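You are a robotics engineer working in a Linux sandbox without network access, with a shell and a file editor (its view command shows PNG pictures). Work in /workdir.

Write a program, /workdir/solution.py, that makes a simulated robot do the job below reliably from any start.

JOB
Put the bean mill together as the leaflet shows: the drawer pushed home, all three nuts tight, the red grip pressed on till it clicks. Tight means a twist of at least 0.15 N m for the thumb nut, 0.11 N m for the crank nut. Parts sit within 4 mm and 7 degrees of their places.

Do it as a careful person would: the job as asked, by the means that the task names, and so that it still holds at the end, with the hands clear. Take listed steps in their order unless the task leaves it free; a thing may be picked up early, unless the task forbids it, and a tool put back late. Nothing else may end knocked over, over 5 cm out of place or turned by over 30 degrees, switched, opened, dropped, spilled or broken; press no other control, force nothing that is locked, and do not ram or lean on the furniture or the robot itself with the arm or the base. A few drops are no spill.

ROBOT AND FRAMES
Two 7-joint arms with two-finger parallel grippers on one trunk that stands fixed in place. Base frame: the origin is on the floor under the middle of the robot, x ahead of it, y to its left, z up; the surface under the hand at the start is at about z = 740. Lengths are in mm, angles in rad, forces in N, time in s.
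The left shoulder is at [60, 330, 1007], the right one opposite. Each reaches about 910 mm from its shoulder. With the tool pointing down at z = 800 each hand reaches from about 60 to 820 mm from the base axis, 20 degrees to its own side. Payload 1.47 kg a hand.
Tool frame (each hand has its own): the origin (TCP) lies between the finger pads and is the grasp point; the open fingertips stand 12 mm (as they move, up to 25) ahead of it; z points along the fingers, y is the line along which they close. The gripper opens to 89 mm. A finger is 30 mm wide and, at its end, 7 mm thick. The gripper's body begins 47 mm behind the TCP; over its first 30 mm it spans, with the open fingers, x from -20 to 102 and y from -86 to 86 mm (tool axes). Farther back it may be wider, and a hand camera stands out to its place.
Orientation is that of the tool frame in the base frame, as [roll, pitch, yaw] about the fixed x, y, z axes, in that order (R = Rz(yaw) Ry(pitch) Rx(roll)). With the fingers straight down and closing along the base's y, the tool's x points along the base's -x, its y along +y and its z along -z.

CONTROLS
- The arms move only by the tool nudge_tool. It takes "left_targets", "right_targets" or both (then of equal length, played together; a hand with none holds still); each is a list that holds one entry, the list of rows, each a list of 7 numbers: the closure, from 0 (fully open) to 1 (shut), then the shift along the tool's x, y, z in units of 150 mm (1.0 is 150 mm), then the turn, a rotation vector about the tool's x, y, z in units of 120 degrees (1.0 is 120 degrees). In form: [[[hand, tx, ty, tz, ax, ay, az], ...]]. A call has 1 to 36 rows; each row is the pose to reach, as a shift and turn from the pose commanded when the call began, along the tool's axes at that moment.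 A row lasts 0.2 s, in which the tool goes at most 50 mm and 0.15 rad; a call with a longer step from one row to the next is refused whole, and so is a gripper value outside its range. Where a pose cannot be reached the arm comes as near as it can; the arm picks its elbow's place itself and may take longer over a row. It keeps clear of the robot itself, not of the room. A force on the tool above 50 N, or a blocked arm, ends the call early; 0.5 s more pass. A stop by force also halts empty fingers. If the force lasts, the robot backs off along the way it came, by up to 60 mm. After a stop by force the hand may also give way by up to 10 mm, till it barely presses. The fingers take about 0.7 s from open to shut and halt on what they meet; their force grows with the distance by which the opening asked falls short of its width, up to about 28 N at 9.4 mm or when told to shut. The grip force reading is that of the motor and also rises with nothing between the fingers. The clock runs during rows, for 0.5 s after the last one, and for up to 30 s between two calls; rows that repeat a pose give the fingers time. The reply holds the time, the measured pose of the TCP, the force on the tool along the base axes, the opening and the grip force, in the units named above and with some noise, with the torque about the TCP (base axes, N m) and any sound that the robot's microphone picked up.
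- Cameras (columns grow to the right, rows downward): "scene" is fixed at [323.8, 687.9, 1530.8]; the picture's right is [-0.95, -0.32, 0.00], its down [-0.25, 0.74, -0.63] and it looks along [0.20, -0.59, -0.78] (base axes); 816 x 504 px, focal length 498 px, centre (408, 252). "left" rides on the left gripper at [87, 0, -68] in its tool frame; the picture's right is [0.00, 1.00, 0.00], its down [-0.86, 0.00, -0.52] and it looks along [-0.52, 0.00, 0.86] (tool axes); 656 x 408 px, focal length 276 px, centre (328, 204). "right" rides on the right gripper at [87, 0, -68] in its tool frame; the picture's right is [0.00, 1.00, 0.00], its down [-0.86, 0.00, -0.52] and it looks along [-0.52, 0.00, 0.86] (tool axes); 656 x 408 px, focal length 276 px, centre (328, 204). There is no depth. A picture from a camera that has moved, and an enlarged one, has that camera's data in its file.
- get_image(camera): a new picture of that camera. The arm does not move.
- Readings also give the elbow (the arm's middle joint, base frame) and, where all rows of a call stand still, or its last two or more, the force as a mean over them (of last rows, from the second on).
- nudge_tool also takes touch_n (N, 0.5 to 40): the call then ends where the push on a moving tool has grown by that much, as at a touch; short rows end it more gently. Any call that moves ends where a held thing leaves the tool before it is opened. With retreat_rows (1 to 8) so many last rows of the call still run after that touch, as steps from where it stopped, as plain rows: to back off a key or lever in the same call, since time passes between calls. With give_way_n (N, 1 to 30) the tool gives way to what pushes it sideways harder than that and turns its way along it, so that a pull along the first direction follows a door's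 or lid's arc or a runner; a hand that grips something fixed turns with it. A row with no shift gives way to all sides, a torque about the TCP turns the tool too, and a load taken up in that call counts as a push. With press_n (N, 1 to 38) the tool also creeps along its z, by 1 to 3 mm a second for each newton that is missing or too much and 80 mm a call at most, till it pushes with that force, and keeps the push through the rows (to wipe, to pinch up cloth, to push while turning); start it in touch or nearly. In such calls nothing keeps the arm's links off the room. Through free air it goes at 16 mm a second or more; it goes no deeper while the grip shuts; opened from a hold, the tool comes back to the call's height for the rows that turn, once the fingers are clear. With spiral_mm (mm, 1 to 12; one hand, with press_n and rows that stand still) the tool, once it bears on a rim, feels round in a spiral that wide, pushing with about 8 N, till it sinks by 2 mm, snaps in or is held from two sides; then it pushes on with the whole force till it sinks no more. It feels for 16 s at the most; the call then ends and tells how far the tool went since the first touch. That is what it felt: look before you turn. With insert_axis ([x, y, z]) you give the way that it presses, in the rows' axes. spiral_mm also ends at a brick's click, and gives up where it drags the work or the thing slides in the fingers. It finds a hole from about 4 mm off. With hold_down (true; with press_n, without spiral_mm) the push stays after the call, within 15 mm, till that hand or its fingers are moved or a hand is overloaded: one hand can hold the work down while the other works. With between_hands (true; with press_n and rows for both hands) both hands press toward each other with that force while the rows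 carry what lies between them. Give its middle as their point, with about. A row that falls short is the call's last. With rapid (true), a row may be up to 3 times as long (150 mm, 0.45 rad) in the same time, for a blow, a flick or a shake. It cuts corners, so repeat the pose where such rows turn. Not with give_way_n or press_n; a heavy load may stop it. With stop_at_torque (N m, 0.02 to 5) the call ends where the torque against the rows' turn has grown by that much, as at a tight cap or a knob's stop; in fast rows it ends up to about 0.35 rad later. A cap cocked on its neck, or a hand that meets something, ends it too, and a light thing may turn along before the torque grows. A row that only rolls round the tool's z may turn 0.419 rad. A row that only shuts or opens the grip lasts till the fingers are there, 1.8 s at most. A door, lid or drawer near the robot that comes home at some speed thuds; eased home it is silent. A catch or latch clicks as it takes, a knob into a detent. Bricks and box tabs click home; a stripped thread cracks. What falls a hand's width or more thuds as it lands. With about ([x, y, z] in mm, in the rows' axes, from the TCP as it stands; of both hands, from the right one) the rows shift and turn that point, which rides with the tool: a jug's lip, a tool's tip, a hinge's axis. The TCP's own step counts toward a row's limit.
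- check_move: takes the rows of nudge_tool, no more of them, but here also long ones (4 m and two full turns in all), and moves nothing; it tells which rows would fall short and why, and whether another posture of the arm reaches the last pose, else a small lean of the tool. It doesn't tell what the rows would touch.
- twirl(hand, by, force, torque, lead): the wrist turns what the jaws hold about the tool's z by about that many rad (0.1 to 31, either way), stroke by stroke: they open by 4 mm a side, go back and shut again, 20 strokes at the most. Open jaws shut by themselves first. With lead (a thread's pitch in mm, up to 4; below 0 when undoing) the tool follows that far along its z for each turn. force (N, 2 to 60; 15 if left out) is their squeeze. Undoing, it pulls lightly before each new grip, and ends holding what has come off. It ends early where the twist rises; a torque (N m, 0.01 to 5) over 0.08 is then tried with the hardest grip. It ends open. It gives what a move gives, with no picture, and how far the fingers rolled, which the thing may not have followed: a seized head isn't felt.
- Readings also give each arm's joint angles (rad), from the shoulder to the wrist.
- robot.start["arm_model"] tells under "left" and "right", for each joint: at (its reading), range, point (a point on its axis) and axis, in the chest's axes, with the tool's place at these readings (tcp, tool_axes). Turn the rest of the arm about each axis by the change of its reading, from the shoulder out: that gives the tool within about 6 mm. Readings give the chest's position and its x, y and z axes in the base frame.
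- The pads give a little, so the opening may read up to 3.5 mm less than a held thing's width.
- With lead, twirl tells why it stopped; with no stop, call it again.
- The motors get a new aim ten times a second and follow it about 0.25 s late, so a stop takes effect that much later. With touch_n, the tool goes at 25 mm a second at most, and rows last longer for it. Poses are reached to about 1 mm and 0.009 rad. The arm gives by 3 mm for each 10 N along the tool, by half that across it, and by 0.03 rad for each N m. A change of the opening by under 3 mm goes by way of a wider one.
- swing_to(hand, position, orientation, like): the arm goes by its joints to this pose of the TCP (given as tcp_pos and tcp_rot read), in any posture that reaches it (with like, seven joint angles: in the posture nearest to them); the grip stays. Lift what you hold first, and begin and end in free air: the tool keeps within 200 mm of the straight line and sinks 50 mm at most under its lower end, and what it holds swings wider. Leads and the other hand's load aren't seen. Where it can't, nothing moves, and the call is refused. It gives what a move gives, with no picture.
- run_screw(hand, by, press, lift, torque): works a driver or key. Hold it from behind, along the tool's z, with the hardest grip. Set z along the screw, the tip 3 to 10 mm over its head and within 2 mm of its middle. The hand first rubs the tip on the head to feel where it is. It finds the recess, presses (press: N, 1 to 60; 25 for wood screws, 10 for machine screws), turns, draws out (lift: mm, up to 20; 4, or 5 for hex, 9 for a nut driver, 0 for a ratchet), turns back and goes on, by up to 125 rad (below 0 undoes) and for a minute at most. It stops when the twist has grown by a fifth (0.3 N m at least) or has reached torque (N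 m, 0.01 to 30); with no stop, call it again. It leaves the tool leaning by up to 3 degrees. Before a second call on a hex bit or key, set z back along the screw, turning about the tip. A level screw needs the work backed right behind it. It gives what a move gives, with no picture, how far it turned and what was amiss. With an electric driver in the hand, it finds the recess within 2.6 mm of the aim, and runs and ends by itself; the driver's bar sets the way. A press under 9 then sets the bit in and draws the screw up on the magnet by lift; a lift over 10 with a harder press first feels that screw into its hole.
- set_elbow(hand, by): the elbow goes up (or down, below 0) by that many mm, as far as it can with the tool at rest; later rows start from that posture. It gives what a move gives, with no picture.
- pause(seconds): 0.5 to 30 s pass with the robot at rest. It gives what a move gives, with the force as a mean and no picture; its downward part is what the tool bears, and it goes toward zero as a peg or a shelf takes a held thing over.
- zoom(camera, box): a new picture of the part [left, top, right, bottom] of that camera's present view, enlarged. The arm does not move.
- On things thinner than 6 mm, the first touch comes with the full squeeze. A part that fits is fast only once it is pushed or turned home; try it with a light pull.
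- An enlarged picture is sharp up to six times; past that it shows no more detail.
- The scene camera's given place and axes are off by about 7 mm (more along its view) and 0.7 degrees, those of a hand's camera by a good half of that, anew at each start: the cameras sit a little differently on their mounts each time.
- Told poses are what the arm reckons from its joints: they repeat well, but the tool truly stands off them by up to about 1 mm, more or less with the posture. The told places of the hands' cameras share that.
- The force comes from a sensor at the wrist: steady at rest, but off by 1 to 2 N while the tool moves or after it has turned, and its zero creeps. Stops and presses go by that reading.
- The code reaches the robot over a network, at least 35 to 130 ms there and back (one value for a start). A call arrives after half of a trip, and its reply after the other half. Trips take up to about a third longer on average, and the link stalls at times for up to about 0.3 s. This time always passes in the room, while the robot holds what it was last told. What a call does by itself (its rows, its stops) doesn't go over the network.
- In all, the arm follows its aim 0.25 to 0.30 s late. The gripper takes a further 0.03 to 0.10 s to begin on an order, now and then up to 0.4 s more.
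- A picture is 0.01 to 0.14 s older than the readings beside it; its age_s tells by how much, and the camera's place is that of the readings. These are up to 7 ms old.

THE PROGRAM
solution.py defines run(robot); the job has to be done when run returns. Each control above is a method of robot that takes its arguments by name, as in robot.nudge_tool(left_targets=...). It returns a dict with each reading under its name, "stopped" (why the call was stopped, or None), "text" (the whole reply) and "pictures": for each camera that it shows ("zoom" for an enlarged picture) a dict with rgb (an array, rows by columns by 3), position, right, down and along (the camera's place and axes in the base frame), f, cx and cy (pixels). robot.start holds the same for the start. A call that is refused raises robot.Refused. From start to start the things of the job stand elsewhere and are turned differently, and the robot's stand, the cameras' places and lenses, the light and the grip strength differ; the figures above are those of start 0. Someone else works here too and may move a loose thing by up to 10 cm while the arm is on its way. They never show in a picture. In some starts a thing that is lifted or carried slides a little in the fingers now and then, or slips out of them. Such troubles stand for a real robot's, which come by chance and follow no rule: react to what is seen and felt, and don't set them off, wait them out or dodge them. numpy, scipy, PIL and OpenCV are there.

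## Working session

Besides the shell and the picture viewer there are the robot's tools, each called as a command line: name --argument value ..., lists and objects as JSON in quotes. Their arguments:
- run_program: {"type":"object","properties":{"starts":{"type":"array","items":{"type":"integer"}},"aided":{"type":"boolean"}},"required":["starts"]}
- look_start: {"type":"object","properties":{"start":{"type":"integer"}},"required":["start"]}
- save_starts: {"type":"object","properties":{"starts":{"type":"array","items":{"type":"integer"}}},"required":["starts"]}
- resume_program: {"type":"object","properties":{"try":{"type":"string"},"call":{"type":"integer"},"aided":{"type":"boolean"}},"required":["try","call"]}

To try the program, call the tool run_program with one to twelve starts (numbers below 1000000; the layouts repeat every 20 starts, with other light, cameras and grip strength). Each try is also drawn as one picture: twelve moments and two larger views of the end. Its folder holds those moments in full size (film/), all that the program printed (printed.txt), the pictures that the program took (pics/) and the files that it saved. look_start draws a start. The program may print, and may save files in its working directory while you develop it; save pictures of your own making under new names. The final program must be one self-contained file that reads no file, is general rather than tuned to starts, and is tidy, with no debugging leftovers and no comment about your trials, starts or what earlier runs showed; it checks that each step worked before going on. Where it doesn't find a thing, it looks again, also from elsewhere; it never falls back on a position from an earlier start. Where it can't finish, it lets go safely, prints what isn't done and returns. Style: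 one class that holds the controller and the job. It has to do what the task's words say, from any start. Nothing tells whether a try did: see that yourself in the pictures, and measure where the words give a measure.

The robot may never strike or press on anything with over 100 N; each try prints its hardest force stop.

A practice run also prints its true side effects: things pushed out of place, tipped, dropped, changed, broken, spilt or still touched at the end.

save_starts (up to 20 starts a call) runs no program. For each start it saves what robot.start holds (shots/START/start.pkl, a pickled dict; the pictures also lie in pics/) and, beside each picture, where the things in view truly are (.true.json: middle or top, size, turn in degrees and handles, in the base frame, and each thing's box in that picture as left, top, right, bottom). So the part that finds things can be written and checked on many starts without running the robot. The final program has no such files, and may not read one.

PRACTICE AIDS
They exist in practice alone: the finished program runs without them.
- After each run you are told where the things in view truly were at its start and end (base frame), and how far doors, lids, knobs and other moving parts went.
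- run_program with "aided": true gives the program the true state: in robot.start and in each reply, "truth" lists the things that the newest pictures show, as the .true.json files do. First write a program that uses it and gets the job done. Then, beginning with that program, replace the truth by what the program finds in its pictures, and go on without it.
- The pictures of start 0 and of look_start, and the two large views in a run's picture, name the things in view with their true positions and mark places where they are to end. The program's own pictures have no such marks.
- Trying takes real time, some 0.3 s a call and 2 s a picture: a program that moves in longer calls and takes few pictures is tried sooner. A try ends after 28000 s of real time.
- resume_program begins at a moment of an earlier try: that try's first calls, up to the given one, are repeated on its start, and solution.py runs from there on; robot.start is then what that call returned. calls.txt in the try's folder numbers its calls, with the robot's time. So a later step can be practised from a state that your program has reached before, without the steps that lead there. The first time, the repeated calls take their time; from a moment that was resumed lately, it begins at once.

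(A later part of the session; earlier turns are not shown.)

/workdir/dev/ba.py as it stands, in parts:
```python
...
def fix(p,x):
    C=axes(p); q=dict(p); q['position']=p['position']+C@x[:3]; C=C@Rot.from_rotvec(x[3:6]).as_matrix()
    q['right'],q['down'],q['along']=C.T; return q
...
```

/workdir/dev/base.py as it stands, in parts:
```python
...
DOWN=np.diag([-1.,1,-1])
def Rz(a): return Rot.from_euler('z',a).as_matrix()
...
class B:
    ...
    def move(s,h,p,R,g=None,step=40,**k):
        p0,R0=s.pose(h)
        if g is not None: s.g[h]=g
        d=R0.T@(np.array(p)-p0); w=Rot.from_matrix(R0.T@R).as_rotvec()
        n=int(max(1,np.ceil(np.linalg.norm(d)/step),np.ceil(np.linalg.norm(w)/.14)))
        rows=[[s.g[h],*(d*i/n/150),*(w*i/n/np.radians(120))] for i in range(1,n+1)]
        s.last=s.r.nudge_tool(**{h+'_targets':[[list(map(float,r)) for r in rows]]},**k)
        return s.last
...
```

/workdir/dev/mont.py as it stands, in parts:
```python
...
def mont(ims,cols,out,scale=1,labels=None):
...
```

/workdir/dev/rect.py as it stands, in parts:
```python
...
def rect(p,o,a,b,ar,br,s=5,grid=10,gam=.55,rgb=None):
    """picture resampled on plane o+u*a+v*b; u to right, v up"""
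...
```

View /workdir/pics/m.png

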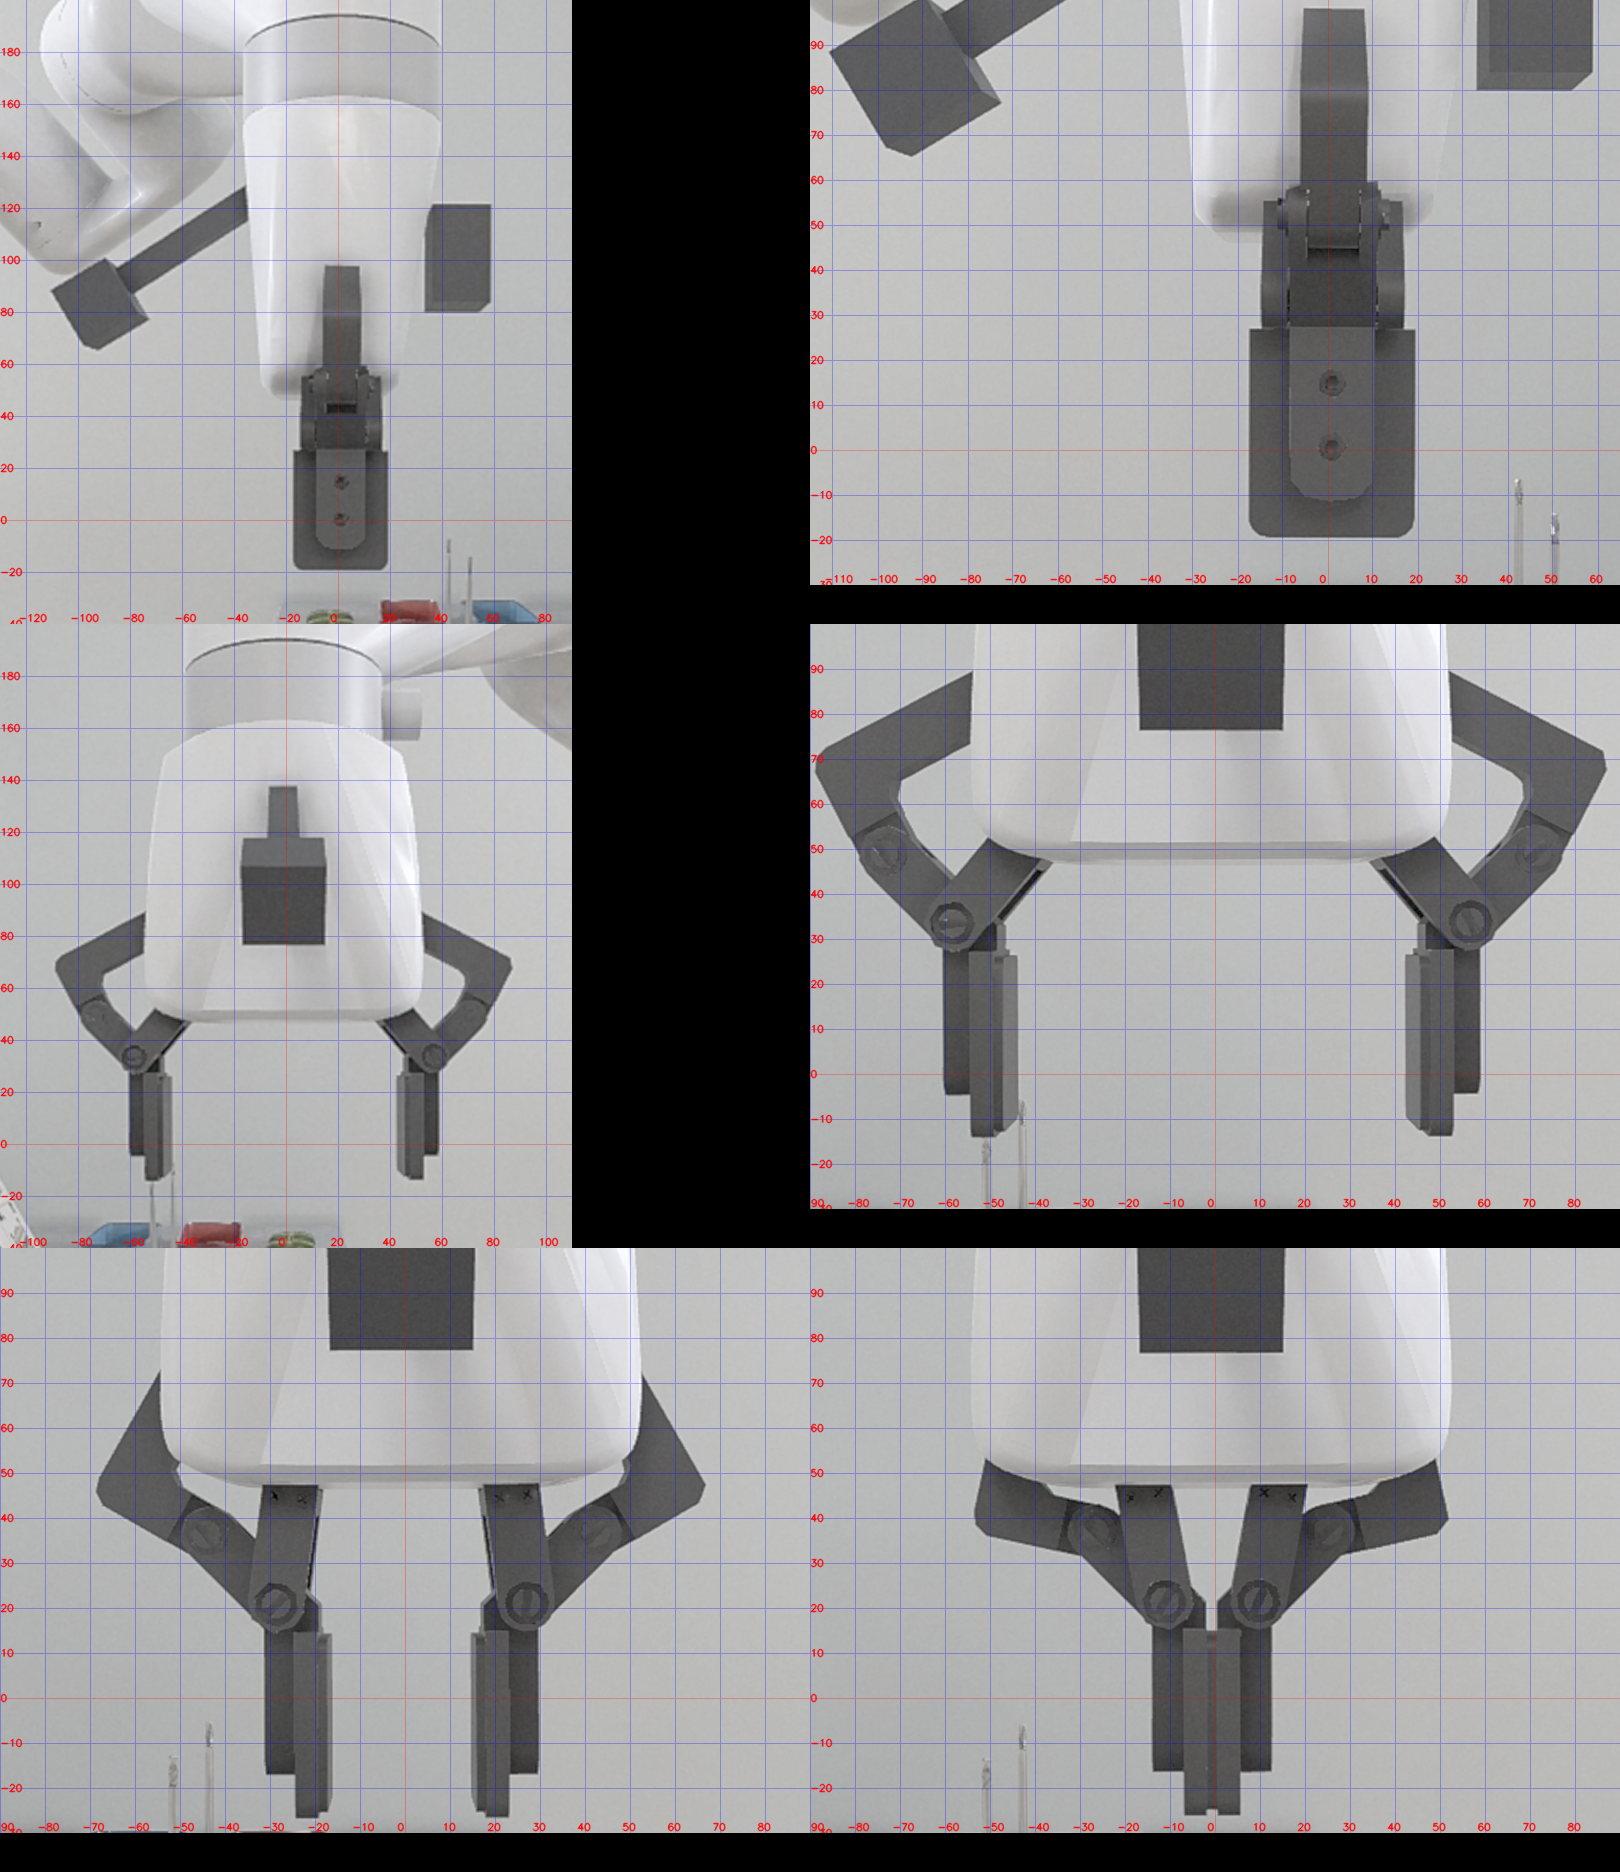

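```bash
cd /workdir
cat dev/base.py > solution.py; cat >> solution.py <<'E'
def run(robot):
    b=B(robot);h='left'
    def show(t):
        r=b.last;print(t,r['time_s'],r[h+'_tcp_pos'],r[h+'_tcp_rot'],r[h+'_wrist_force'],r[h+'_gripper_width'],r['stopped'] or '')
    def rows(R,**k):
        b.last=robot.nudge_tool(left_targets=[[[b.g[h],x/150,y/150,z/150,0,0,0] for x,y,z in R]],**k)
    R=Rz(1.5)@DOWN
    b.move(h,[420,400,850],R,g=.65);show('go');print(b.last['left_joint angles'])
    for i in range(3): b.last=robot.pause(seconds=.5);show('pause')
    for i in range(3): rows([(0,0,0)]);show('zero')
    for i in range(4): rows([(.2,0,0)]);show('x.2')
    for i in range(3): rows([(-.2,0,0)]);show('x-.2')
    for i in range(2):
        rows([(0,0,30)]);show('down30')
        b.last=robot.pause(seconds=.5);show('pause')
        rows([(0,0,-30)]);show('up30')
    rows([(0,0,5*i) for i in range(1,21)],touch_n=3);show('touch');print(b.last['text'])
    b.last=robot.pause(seconds=.5);show('pause')
    rows([(0,0,0)]);show('zero')
    rows([(0,0,-5)]);show('up5')
    rows([(0,0,.8*i) for i in range(1,21)],touch_n=3);show('touch')
    rows([(0,0,0)]*5,press_n=8);show('press');print({k:v for k,v in b.last.items() if not k.startswith(('left_','right_','chest','text','truth'))})
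    rows([(0,0,0)]);show('zero')
    rows([(0,0,-5)]);show('up5')
E
```

```text
(no output)
```

run_program --starts '[1]' --aided true

```text
start 1: the program ran to its end; ended at 34 s after 28 calls; force stops 0; side effects: none; picture: runs/007_start1/film.png
truly, at the start (base frame, mm): mill stand middle [539.0, 118.0, 823.0], turned -83.0 degrees; meal drawer middle [600.0, 310.0, 756.0], turned 5.0 degrees; bearing bush middle [560.0, -81.0, 750.0], turned 7.0 degrees; mill spindle middle [644.0, -92.0, 817.0], turned -83.0 degrees; cone burr middle [374.0, 292.0, 754.0], turned 60.0 degrees; ring burr middle [490.0, 286.0, 753.0], turned 124.0 degrees; feed auger middle [650.0, 183.0, 756.0], turned 173.0 degrees; bean hopper middle [699.0, 438.0, 769.0], turned -168.0 degrees; bearing bridge middle [516.0, -22.0, 755.0], turned -180.0 degrees; mill crank middle [516.0, -191.0, 752.0], turned -57.0 degrees; thumb nut middle [682.0, 49.0, 747.0], turned -146.0 degrees; thumb nut middle [384.0, 176.0, 747.0], turned -125.0 degrees; crank nut middle [422.0, 66.0, 748.0], turned -68.0 degrees; crank grip middle [410.0, -234.0, 757.0], turned -55.0 degrees; spindle block middle [647.0, -116.0, 752.0], turned -83.0 degrees; mill leaflet middle [826.0, 121.0, 873.0], turned -90.0 degrees
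truly, at the end (base frame, mm): mill stand middle [539.0, 118.0, 823.0], turned -83.0 degrees; meal drawer middle [600.0, 310.0, 756.0], turned 5.0 degrees; bearing bush middle [560.0, -81.0, 750.0], turned 7.0 degrees; mill spindle middle [644.0, -92.0, 817.0], turned -83.0 degrees; cone burr middle [374.0, 292.0, 754.0], turned 60.0 degrees; ring burr middle [490.0, 286.0, 753.0], turned 124.0 degrees; feed auger middle [650.0, 183.0, 756.0], turned 173.0 degrees; bean hopper middle [699.0, 438.0, 769.0], turned -168.0 degrees; bearing bridge middle [516.0, -22.0, 755.0], turned -180.0 degrees; mill crank middle [516.0, -191.0, 752.0], turned -57.0 degrees; thumb nut middle [682.0, 49.0, 747.0], turned -146.0 degrees; thumb nut middle [384.0, 176.0, 747.0], turned -125.0 degrees; crank nut middle [422.0, 66.0, 748.0], turned -68.0 degrees; crank grip middle [410.0, -234.0, 757.0], turned -55.0 degrees; chilli dish middle [403.0, 540.0, 750.0], turned 90.0 degrees; parcel tin middle [518.0, 630.0, 758.0], turned -91.0 degrees
, -1.641] [0.3, -1.2, -0.1] 30.7 
down30 16.1 [420.4, 399.3, 819.8] [3.138, 0.0, -1.643] [-0.1, -1.2, 0.1] 30.7 
pause 17.2 [420.2, 399.2, 819.8] [3.14, 0.0, -1.643] [-0.3, -1.1, 0.3] 30.7 
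up30 18.1 [420.5, 399.6, 850.1] [-3.14, 0.0, -1.641] [0.2, -1.0, -0.6] 30.7 
down30 19.0 [419.6, 399.3, 820.6] [3.138, 0.0, -1.642] [-0.4, -1.3, -0.3] 30.7 
pause 20.2 [419.5, 399.2, 820.6] [3.14, 0.0, -1.641] [-0.2, -1.1, 0.0] 30.7 
up30 21.0 [419.7, 399.6, 849.6] [3.142, 0.0, -1.642] [-0.3, -1.2, -0.3] 30.7 
touch 25.5 [420.1, 399.9, 764.8] [3.138, 0.0, -1.64] [-1.3, 0.9, 2.4] 30.4 stopped in row 19 (left hand): the force on the tool changed by as much as was asked; the commanded pose now lies on the row's line, as far along as the tool got
time_s: 25.5
left_tcp_pos: [420.1, 399.9, 764.8]
left_tcp_rot: [3.138, 0.0, -1.64]
left_wrist_force: [-1.3, 0.9, 2.4]
left_wrist_torque: [-0.04, -0.11, 0.0]
left_gripper_width: 30.4
left_finger_force: 0.1
left_joint angles: [0.846, 0.194, -0.979, 2.611, 0.372, 0.452, -2.103]
left_elbow: [148.8, 295.0, 1288.9]
right_tcp_pos: [379.5, -97.7, 1059.1]
right_tcp_rot: [-3.14, 0.0, -3.141]
right_wrist_force: [0.2, -0.1, 0.2]
right_wrist_torque: [0.03, 0.02, -0.01]
right_gripper_width: 88.8
right_finger_force: 0.0
right_joint angles: [0.838, -0.29, -0.18, 2.07, -0.052, 1.36, -2.464]
right_elbow: [43.9, -361.8, 1303.0]
left joints allow a turn about the tool's z of: [1.047, -5.76]
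chest position: [-0.1, 0.0, 1007.0]
chest axes: [[1.0, 0.0, 0.0001], [0.0, 1.0, -0.0001], [-0.0001, 0.0001, 1.0]]
stopped in row 19 (left hand): the force on the tool changed by as much as was asked; the commanded pose now lies on the row's line, as far along as the tool got
pause 26.6 [420.2, 399.5, 764.7] [3.14, 0.0, -1.64] [-0.5, 0.4, 0.8] 30.7 
zero 27.5 [420.2, 399.5, 764.7] [3.14, 0.0, -1.64] [-0.3, 0.3, 0.9] 30.7 
up5 28.4 [420.0, 399.2, 769.4] [3.14, 0.0, -1.64] [0.1, 0.0, 0.1] 30.7 
touch 30.6 [419.9, 399.3, 764.7] [3.14, 0.0, -1.64] [-0.2, 0.0, 0.8] 30.7 stopped in row 8 (left hand): the force on the tool changed by as much as was asked; the commanded pose now lies on the row's line, as far along as the tool got
press 32.3 [420.2, 399.4, 764.6] [3.14, -0.002, -1.642] [-1.9, -1.6, 7.8] 31.2 
{'stopped': None, 'time_s': 32.3, "left joints allow a turn about the tool's z of": [1.047, -5.76], 'pictures': {}}
zero 33.2 [420.2, 399.4, 764.6] [3.14, -0.002, -1.642] [-1.8, -1.5, 7.8] 31.2 
up5 34.1 [419.4, 399.6, 767.6] [3.14, 0.0, -1.642] [0.0, 0.0, -0.3] 30.7
```

```bash
cd /workdir; head -16 runs/007*/printed.txt
```

```text
go 3.0 [419.8, 399.7, 850.0] [3.14, 0.0, -1.641] [0.2, -1.6, -0.5] 30.7 
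[0.787, -0.267, -0.99, 2.567, -0.328, 0.752, -1.581]
pause 4.1 [420.2, 399.5, 850.1] [3.14, 0.0, -1.641] [-0.1, -1.3, -0.3] 30.7 
pause 5.2 [420.2, 399.6, 850.1] [3.14, 0.0, -1.641] [0.1, -1.3, -0.3] 30.7 
pause 6.4 [420.2, 399.6, 850.1] [3.14, 0.0, -1.641] [0.1, -1.5, -0.4] 30.7 
zero 7.2 [420.2, 399.6, 850.1] [3.14, 0.0, -1.641] [0.4, -1.2, -0.3] 30.7 
zero 8.1 [420.2, 399.6, 850.1] [3.14, 0.0, -1.641] [0.1, -1.0, -0.5] 30.7 
zero 9.0 [420.2, 399.6, 850.1] [3.14, 0.0, -1.641] [0.1, -1.1, -0.3] 30.7 
x.2 9.9 [420.2, 399.6, 850.1] [3.14, 0.0, -1.641] [-0.1, -0.9, -0.4] 30.7 
x.2 10.8 [420.2, 399.6, 850.1] [3.14, 0.0, -1.641] [0.0, -1.0, -0.2] 30.7 
x.2 11.7 [420.2, 399.6, 850.1] [3.14, 0.0, -1.641] [0.0, -0.8, -0.2] 30.7 
x.2 12.6 [419.4, 398.9, 850.1] [3.14, 0.0, -1.643] [0.0, -0.8, -0.4] 30.7 
x-.2 13.5 [419.5, 398.9, 850.1] [3.14, 0.0, -1.643] [-0.1, -1.2, -0.5] 30.7 
x-.2 14.3 [419.4, 398.9, 850.1] [3.14, 0.0, -1.643] [-0.1, -1.3, -0.6] 30.7 
x-.2 15.2 [420.2, 399.8, 850.2] [3.14, 0.0, -1.641] [0.3, -1.2, -0.1] 30.7 
down30 16.1 [420.4, 399.3, 819.8] [3.138, 0.0, -1.643] [-0.1, -1.2, 0.1] 30.7 
```

```bash
cd /workdir; python3 - <<'E'
import pickle,numpy as np
from scipy.spatial.transform import Rotation as Rot
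np.set_printoptions(suppress=True,linewidth=200)
for s in range(8):
    d=pickle.load(open(f'shots/{s}/start.pkl','rb'))
    for h in('left','right'):
        p=d['pictures'][h];m=d['arm_model'][h];R=Rot.from_euler('xyz',d[h+'_tcp_rot']).as_matrix()
        R2=np.array(m['tool_axes']).T; t2=np.array(m['tcp'])+[0,0,1007]
        print(s,h[0],(R.T@(p['position']-d[h+'_tcp_pos'])).round(2),(R2.T@(p['position']-t2)).round(2),(R2.T@p['along']).round(4),(R2.T@p['right']).round(4),(R2.T@(np.array(m['tcp'])-m['point'][6])).round(2),((np.array(m['at'])-d[h+'_joint angles'])*1000).round(1))
E
cat dev/base.py > solution.py; cat >> solution.py <<'E'
def run(robot):
    b=B(robot);h='left'
    np.set_printoptions(suppress=True)
    def show(t):
        p=robot.zoom(camera=h,box=[273,0,383,68])['pictures']['zoom']
        r=b.last;print(t,r[h+'_tcp_pos'],p['position'],p['along'],p['right'])
    def rows(R,**k):
        b.last=robot.nudge_tool(left_targets=[[[b.g[h],x/150,y/150,z/150,0,0,0] for x,y,z in R]],**k)
    R=Rz(np.pi/2)@DOWN
    b.move(h,[374,292+90,850],R,g=.65);show('go')
    for i in range(2): b.last=robot.pause(seconds=.5);show('pause')
    for i in range(6): rows([(.2,0,0)]);show('x.2')
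    for i in range(6): rows([(-.2,0,0)]);show('x-.2')
    for i in range(4): rows([(0,.2,0)]);show('y.2')
    for i in range(4): rows([(0,-.2,0)]);show('y-.2')
    for d in ((0,0,-30),(30,0,0),(-30,0,0),(0,30,0),(0,-30,0)):
        rows([d,d,(0,0,0)]);show(d)
        b.last=robot.pause(seconds=1);show('pause')
E
```

```text
0 l [ 86.3   -0.09 -67.9 ] [ 86.21  -0.21 -67.89] [-0.5174 -0.0004  0.8558] [0.0001 1.     0.0005] [ -0.01   0.07 149.8 ] [-1.1 -0.   0.5  0.5  0.1 -0.2  0.6]
0 r [ 87.07  -0.55 -67.38] [ 87.1   -0.44 -67.33] [-0.5175 -0.0006  0.8557] [-0.0003  1.      0.0006] [ -0.08   0.03 149.8 ] [-0.6 -0.5 -0.4  0.7  0.   0.1  0.8]
1 l [ 87.1    0.05 -68.06] [ 86.89   0.31 -67.97] [-0.5166  0.0008  0.8562] [ 0.0006  1.     -0.0005] [  0.06  -0.01 149.8 ] [ 0.1 -0.1  0.8 -0.2  0.2  0.6 -0.3]
1 r [ 86.1    0.04 -67.1 ] [ 86.03   0.24 -67.16] [-0.5167  0.001   0.8561] [ 0.001   1.     -0.0006] [ -0.08  -0.06 149.8 ] [-0.6 -0.3  0.6 -0.4  0.8 -0.4 -0.4]
2 l [ 86.74  -0.23 -67.93] [ 86.68  -0.09 -67.9 ] [-0.5177  0.0006  0.8555] [0.0015 1.     0.0002] [  0.04   0.04 149.8 ] [ 0.1 -0.6  0.3 -0.2 -0.8  0.2 -0.6]
2 r [ 86.9   0.7 -67.6] [ 86.83   0.76 -67.57] [-0.5177  0.0005  0.8556] [0.0014 1.     0.0003] [ -0.06   0.05 149.7 ] [ 0.3 -0.2 -0.6  1.   1.  -0.2  0.2]
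3 l [ 86.77   0.25 -68.01] [ 86.65   0.4  -67.81] [-0.5165 -0.0002  0.8563] [0.0006 1.     0.0005] [ -0.03   0.03 149.8 ] [-1.   0.9  1.  -0.1 -1.   0.2  0.2]
3 r [ 85.9   -0.31 -67.3 ] [ 85.87  -0.17 -67.44] [-0.5167 -0.0004  0.8562] [0.0004 1.     0.0008] [ -0.03   0.04 149.8 ] [ 0.5 -0.4 -0.3 -0.  -0.4  0.7 -0.3]
4 l [ 86.2   -0.06 -68.  ] [ 86.34   0.13 -67.95] [-0.5166 -0.      0.8562] [0.0009 1.     0.0005] [  0.01  -0.05 149.8 ] [-0.5  0.6  0.5 -0.8 -1.   0.7  1. ]
4 r [ 87.3   -0.15 -67.  ] [ 87.05  -0.04 -67.16] [-0.5167  0.0002  0.8562] [0.0007 1.     0.0002] [  0.01  -0.01 149.8 ] [ 0.5 -1.1  0.2 -1.1  0.  -0.5 -0.9]
5 l [ 86.96   0.16 -67.87] [ 86.93   0.43 -67.8 ] [-0.5157  0.0016  0.8569] [ 0.0007  1.     -0.0014] [ -0.05  -0.02 149.8 ] [ 0.   1.   0.4  0.9 -0.2 -0.6  0. ]
5 r [ 85.74   0.08 -67.43] [ 85.79   0.29 -67.39] [-0.5156  0.0016  0.8568] [ 0.0005  1.     -0.0015] [  0.01  -0.   149.8 ] [-1.   0.   0.5 -1.2  0.1  0.8 -0.2]
6 l [ 86.9   -0.21 -68.  ] [ 86.89   0.09 -67.91] [-0.5164  0.0005  0.8564] [ 0.0001  1.     -0.0006] [  0.01   0.01 149.8 ] [ 0.9  0.3  0.5  0.4  0.7 -0.6 -0.1]
6 r [ 86.    0.6 -67.3] [ 85.87   0.8  -67.23] [-0.5166  0.0005  0.8563] [ 0.0001  1.     -0.0005] [  0.06  -0.   149.8 ] [ 0.5  0.4 -0.4 -0.4  1.1  0.2 -1.2]
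7 l [ 87.    0.2 -67.8] [ 86.87   0.49 -67.83] [-0.5179 -0.0006  0.8555] [0.0004 1.     0.0009] [ -0.04   0.03 149.8 ] [-0.5 -1.1  0.1 -0.5  0.4  0.3 -0.2]
7 r [ 85.7   -0.42 -67.4 ] [ 85.52  -0.24 -67.17] [-0.5179 -0.0003  0.8554] [0.0004 1.     0.0007] [ -0.05   0.01 149.8 ] [ 0.8  1.2  1.  -0.6 -0.7 -0.9  0.1]
```

run_program --starts '[1]' --aided true

```text
start 1: the program ran to its end; ended at 42 s after 66 calls; force stops 0; side effects: none; picture: runs/008_start1/film.png
truly, at the start (base frame, mm): mill stand middle [539.0, 118.0, 823.0], turned -83.0 degrees; meal drawer middle [600.0, 310.0, 756.0], turned 5.0 degrees; bearing bush middle [560.0, -81.0, 750.0], turned 7.0 degrees; mill spindle middle [644.0, -92.0, 817.0], turned -83.0 degrees; cone burr middle [374.0, 292.0, 754.0], turned 60.0 degrees; ring burr middle [490.0, 286.0, 753.0], turned 124.0 degrees; feed auger middle [650.0, 183.0, 756.0], turned 173.0 degrees; bean hopper middle [699.0, 438.0, 769.0], turned -168.0 degrees; bearing bridge middle [516.0, -22.0, 755.0], turned -180.0 degrees; mill crank middle [516.0, -191.0, 752.0], turned -57.0 degrees; thumb nut middle [682.0, 49.0, 747.0], turned -146.0 degrees; thumb nut middle [384.0, 176.0, 747.0], turned -125.0 degrees; crank nut middle [422.0, 66.0, 748.0], turned -68.0 degrees; crank grip middle [410.0, -234.0, 757.0], turned -55.0 degrees; spindle block middle [647.0, -116.0, 752.0], turned -83.0 degrees; mill leaflet middle [826.0, 121.0, 873.0], turned -90.0 degrees
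truly, at the end (base frame, mm): mill stand middle [539.0, 118.0, 823.0], turned -83.0 degrees; meal drawer middle [600.0, 310.0, 756.0], turned 5.0 degrees; bearing bush middle [560.0, -81.0, 750.0], turned 7.0 degrees; mill spindle middle [644.0, -92.0, 817.0], turned -83.0 degrees; cone burr middle [374.0, 292.0, 754.0], turned 60.0 degrees; ring burr middle [490.0, 286.0, 753.0], turned 124.0 degrees; feed auger middle [650.0, 183.0, 756.0], turned 173.0 degrees; bean hopper middle [699.0, 438.0, 769.0], turned -168.0 degrees; bearing bridge middle [516.0, -22.0, 755.0], turned -180.0 degrees; mill crank middle [516.0, -191.0, 752.0], turned -57.0 degrees; thumb nut middle [682.0, 49.0, 747.0], turned -146.0 degrees; thumb nut middle [384.0, 176.0, 747.0], turned -125.0 degrees; crank nut middle [422.0, 66.0, 748.0], turned -68.0 degrees; crank grip middle [410.0, -234.0, 757.0], turned -55.0 degrees; chilli dish middle [403.0, 540.0, 750.0], turned 90.0 degrees; parcel tin middle [518.0, 630.0, 758.0], turned -91.0 degrees
.2, 381.0, 850.1] [373.7 294.4 917.6] [ 0.0003  0.5195 -0.8545] [-1.      0.0052  0.0029]
x-.2 [374.2, 381.0, 850.1] [373.7 294.4 917.6] [ 0.0003  0.5195 -0.8545] [-1.      0.0053  0.0029]
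x-.2 [374.2, 381.0, 850.1] [373.7 294.4 917.6] [ 0.0003  0.5195 -0.8545] [-1.      0.0052  0.0029]
x-.2 [374.2, 381.0, 850.1] [373.7 294.4 917.6] [ 0.0003  0.5195 -0.8545] [-1.      0.0052  0.0029]
x-.2 [374.2, 381.0, 850.1] [373.7 294.4 917.6] [ 0.0003  0.5195 -0.8545] [-1.      0.0053  0.0029]
x-.2 [374.2, 381.0, 850.1] [373.7 294.4 917.6] [ 0.0003  0.5195 -0.8545] [-1.      0.0052  0.0029]
x-.2 [373.4, 381.7, 850.0] [372.7 295.2 917.9] [ 0.0003  0.5195 -0.8545] [-1.      0.005   0.0027]
y.2 [373.5, 381.7, 850.0] [372.8 295.1 917.9] [ 0.0004  0.5196 -0.8544] [-1.      0.0051  0.0026]
y.2 [373.5, 381.7, 850.0] [372.8 295.1 917.9] [ 0.0004  0.5196 -0.8544] [-1.      0.005   0.0026]
y.2 [373.5, 381.7, 850.0] [372.8 295.1 917.9] [ 0.0004  0.5196 -0.8544] [-1.      0.005   0.0026]
y.2 [373.5, 381.7, 850.0] [372.8 295.1 917.9] [ 0.0004  0.5196 -0.8544] [-1.      0.005   0.0026]
y-.2 [373.5, 381.7, 850.0] [372.8 295.1 917.9] [ 0.0004  0.5196 -0.8544] [-1.      0.005   0.0026]
y-.2 [373.5, 381.7, 850.0] [372.8 295.1 917.9] [ 0.0004  0.5196 -0.8544] [-1.      0.005   0.0026]
y-.2 [373.5, 381.7, 850.0] [372.8 295.1 917.9] [ 0.0004  0.5196 -0.8544] [-1.      0.0051  0.0026]
y-.2 [373.5, 381.7, 850.0] [372.8 295.1 917.9] [ 0.0004  0.5196 -0.8544] [-1.      0.005   0.0026]
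(0, 0, -30) [373.0, 381.7, 850.0] [372.5 295.2 918.1] [-0.0003  0.5197 -0.8543] [-1.      0.0051  0.0034]
pause [373.2, 381.7, 850.3] [372.5 295.1 918.1] [ 0.0003  0.5196 -0.8544] [-1.      0.0049  0.0026]
(30, 0, 0) [373.7, 381.8, 849.7] [373.4 295.6 917.5] [-0.0005  0.517  -0.856 ] [-1.      0.001   0.0013]
pause [373.7, 381.7, 849.7] [373.4 295.3 917.4] [-0.0006  0.5179 -0.8555] [-1.      0.0013  0.0015]
(-30, 0, 0) [374.2, 381.3, 850.3] [373.9 295.  918.1] [-0.0002  0.5186 -0.855 ] [-1.      0.0019  0.0015]
pause [374.1, 381.4, 850.2] [373.7 295.2 918. ] [-0.0005  0.5178 -0.8555] [-1.      0.0015  0.0015]
(0, 30, 0) [373.7, 381.7, 849.9] [373.1 295.4 917.5] [-0.002   0.5183 -0.8552] [-1.      0.0008  0.0027]
pause [373.5, 381.9, 850.0] [372.9 295.3 917.5] [-0.001   0.5181 -0.8553] [-1.      0.0008  0.0016]
(0, -30, 0) [373.7, 381.9, 849.9] [373.8 294.9 917.7] [ 0.0001  0.5181 -0.8553] [-1.      0.0012  0.0006]
pause [374.3, 381.7, 849.7] [374.  294.9 917.7] [-0.0006  0.518  -0.8554] [-1.      0.0014  0.0016]
```

```bash
cd /workdir; python3 - <<'E'
import cv2,glob,numpy as np
T=open(glob.glob('runs/008*/printed.txt')[0]).read().split('\n')
for f,t in zip(sorted(glob.glob('runs/008*/pics/*zoom.png')),T):
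    g=cv2.GaussianBlur(cv2.imread(f,0),(0,0),1.5);m=(g<30).astype(np.uint8)
    n,l,s,c=cv2.connectedComponentsWithStats(m);k=1+s[1:,4].argmax()
    print(t,(c[k]*[150*.856/1656,150*.856**2/1656]).round(2))
E
```

```text
go [373.4, 381.8, 850.1] [373.1 295.  917.7] [-0.0011  0.5193 -0.8546] [-1.      0.0033  0.0032] [24.04  9.9 ]
pause [373.4, 381.7, 850.1] [372.9 295.2 917.6] [ 0.0002  0.5196 -0.8544] [-1.      0.005   0.0027] [23.94  9.84]
pause [373.4, 381.7, 850.1] [372.9 295.2 917.6] [ 0.0002  0.5196 -0.8544] [-1.      0.005   0.0027] [23.93  9.85]
x.2 [373.4, 381.7, 850.1] [372.9 295.2 917.6] [ 0.0002  0.5196 -0.8544] [-1.      0.0049  0.0027] [23.91  9.84]
x.2 [374.2, 381.0, 850.2] [373.7 294.4 917.6] [ 0.0004  0.5196 -0.8545] [-1.      0.0053  0.0029] [24.6  10.54]
x.2 [374.2, 381.0, 850.1] [373.7 294.4 917.6] [ 0.0003  0.5195 -0.8545] [-1.      0.0053  0.0029] [24.52 10.51]
x.2 [374.2, 381.0, 850.1] [373.7 294.4 917.6] [ 0.0003  0.5195 -0.8545] [-1.      0.0053  0.0029] [24.53 10.52]
x.2 [374.2, 381.0, 850.1] [373.7 294.4 917.6] [ 0.0003  0.5195 -0.8545] [-1.      0.0053  0.0029] [24.52 10.51]
x.2 [374.2, 381.0, 850.1] [373.7 294.4 917.6] [ 0.0003  0.5195 -0.8545] [-1.      0.0052  0.0029] [24.53 10.5 ]
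x-.2 [374.2, 381.0, 850.1] [373.7 294.4 917.6] [ 0.0003  0.5195 -0.8545] [-1.      0.0053  0.0029] [24.53 10.51]
x-.2 [374.2, 381.0, 850.1] [373.7 294.4 917.6] [ 0.0003  0.5195 -0.8545] [-1.      0.0052  0.0029] [24.53 10.5 ]
x-.2 [374.2, 381.0, 850.1] [373.7 294.4 917.6] [ 0.0003  0.5195 -0.8545] [-1.      0.0052  0.0029] [24.54 10.51]
x-.2 [374.2, 381.0, 850.1] [373.7 294.4 917.6] [ 0.0003  0.5195 -0.8545] [-1.      0.0053  0.0029] [24.53 10.51]
x-.2 [374.2, 381.0, 850.1] [373.7 294.4 917.6] [ 0.0003  0.5195 -0.8545] [-1.      0.0052  0.0029] [24.52 10.51]
x-.2 [373.4, 381.7, 850.0] [372.7 295.2 917.9] [ 0.0003  0.5195 -0.8545] [-1.      0.005   0.0027] [23.85  9.86]
y.2 [373.5, 381.7, 850.0] [372.8 295.1 917.9] [ 0.0004  0.5196 -0.8544] [-1.      0.0051  0.0026] [23.93  9.85]
y.2 [373.5, 381.7, 850.0] [372.8 295.1 917.9] [ 0.0004  0.5196 -0.8544] [-1.      0.005   0.0026] [23.93  9.86]
y.2 [373.5, 381.7, 850.0] [372.8 295.1 917.9] [ 0.0004  0.5196 -0.8544] [-1.      0.005   0.0026] [23.92  9.86]
y.2 [373.5, 381.7, 850.0] [372.8 295.1 917.9] [ 0.0004  0.5196 -0.8544] [-1.      0.005   0.0026] [23.92  9.86]
y-.2 [373.5, 381.7, 850.0] [372.8 295.1 917.9] [ 0.0004  0.5196 -0.8544] [-1.      0.005   0.0026] [23.92  9.85]
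y-.2 [373.5, 381.7, 850.0] [372.8 295.1 917.9] [ 0.0004  0.5196 -0.8544] [-1.      0.005   0.0026] [23.93  9.86]
y-.2 [373.5, 381.7, 850.0] [372.8 295.1 917.9] [ 0.0004  0.5196 -0.8544] [-1.      0.0051  0.0026] [23.92  9.86]
y-.2 [373.5, 381.7, 850.0] [372.8 295.1 917.9] [ 0.0004  0.5196 -0.8544] [-1.      0.005   0.0026] [23.92  9.86]
(0, 0, -30) [373.0, 381.7, 850.0] [372.5 295.2 918.1] [-0.0003  0.5197 -0.8543] [-1.      0.0051  0.0034] [23.5   9.84]
pause [373.2, 381.7, 850.3] [372.5 295.1 918.1] [ 0.0003  0.5196 -0.8544] [-1.      0.0049  0.0026] [23.66  9.88]
(30, 0, 0) [373.7, 381.8, 849.7] [373.4 295.6 917.5] [-0.0005  0.517  -0.856 ] [-1.      0.001   0.0013] [24.43 10.  ]
pause [373.7, 381.7, 849.7] [373.4 295.3 917.4] [-0.0006  0.5179 -0.8555] [-1.      0.0013  0.0015] [24.46  9.99]
(-30, 0, 0) [374.2, 381.3, 850.3] [373.9 295.  918.1] [-0.0002  0.5186 -0.855 ] [-1.      0.0019  0.0015] [24.97 10.1 ]
pause [374.1, 381.4, 850.2] [373.7 295.2 918. ] [-0.0005  0.5178 -0.8555] [-1.      0.0015  0.0015] [24.81 10.06]
(0, 30, 0) [373.7, 381.7, 849.9] [373.1 295.4 917.5] [-0.002   0.5183 -0.8552] [-1.      0.0008  0.0027] [24.48  9.83]
pause [373.5, 381.9, 850.0] [372.9 295.3 917.5] [-0.001   0.5181 -0.8553] [-1.      0.0008  0.0016] [24.31  9.94]
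(0, -30, 0) [373.7, 381.9, 849.9] [373.8 294.9 917.7] [ 0.0001  0.5181 -0.8553] [-1.      0.0012  0.0006] [24.66  9.91]
pause [374.3, 381.7, 849.7] [374.  294.9 917.7] [-0.0006  0.518  -0.8554] [-1.      0.0014  0.0016] [25.   10.04]
```

```bash
cd /workdir
cd dev; cat > l4.py <<'E'
from ba import *; from rect import rect; from mont import mont
L=pickle.load(open('../runs/004_start1/log.pkl','rb'))
XL=np.array([1.77,1.2,3.9,.0014,-.0017,.0041]);XR=np.array([.42,5.6,-7.5,-.0059,.0023,.0045])
L=[(n,t,fix(p,XL if i<27 else XR)) for i,(n,t,p) in enumerate(L)]
def side(i,ar,br,s,grid=5,c=None):
    n,t,p=L[i];c=np.array([*t['centre'][:2],740]) if c is None else c;d=c-p['position'];a=np.array([d[1],-d[0],0]);a/=np.linalg.norm(a)
    return rect(p,c,a,[0,0,1],ar,br,s,grid)
def top(i,z,ar,br,s,grid=5):
    n,t,p=L[i];c=np.array([*t['centre'][:2],740+z]);y=np.radians(t['yaw'])
    return rect(p,c,[np.cos(y),np.sin(y),0],[-np.sin(y),np.cos(y),0],ar,br,s,grid)
E
python3 - <<'E'
from l4 import *
ims=[side(i,(-22,22),(-10,42),9) for i in(7,13,23,26,29,41)]+[side(11,(-36,36),(-20,60),5.5,10),side(17,(-50,50),(-20,90),4,10)]
ims+=[top(i,z,(-22,22),(-22,22),9) for i,z in((6,28),(12,32),(21,15),(24,17),(27,21),(39,34))]+[top(9,26,(-36,36),(-36,36),5.5,10),top(16,58,(-50,50),(-50,50),4,10)]
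mont(ims,4,'../pics/m.png')
n,t,p=L[2];y=np.radians(t['yaw']);a=np.array([np.cos(y),np.sin(y),0]);b=np.array([-a[1],a[0],0]);c=np.array([*t['centre'][:2],740])
ims=[top(0,58,(-95,95),(-75,75),4.5,10),top(0,12,(-95,95),(-75,75),4.5,10),rect(p,c+12*b,a,[0,0,1],(-95,95),(30,180),4.5,10),rect(p,c-35*b,a,[0,0,1],(-95,95),(-30,120),4.5,10)]
mont(ims,2,'../pics/m2.png')
E
```

```text
(no output)
```

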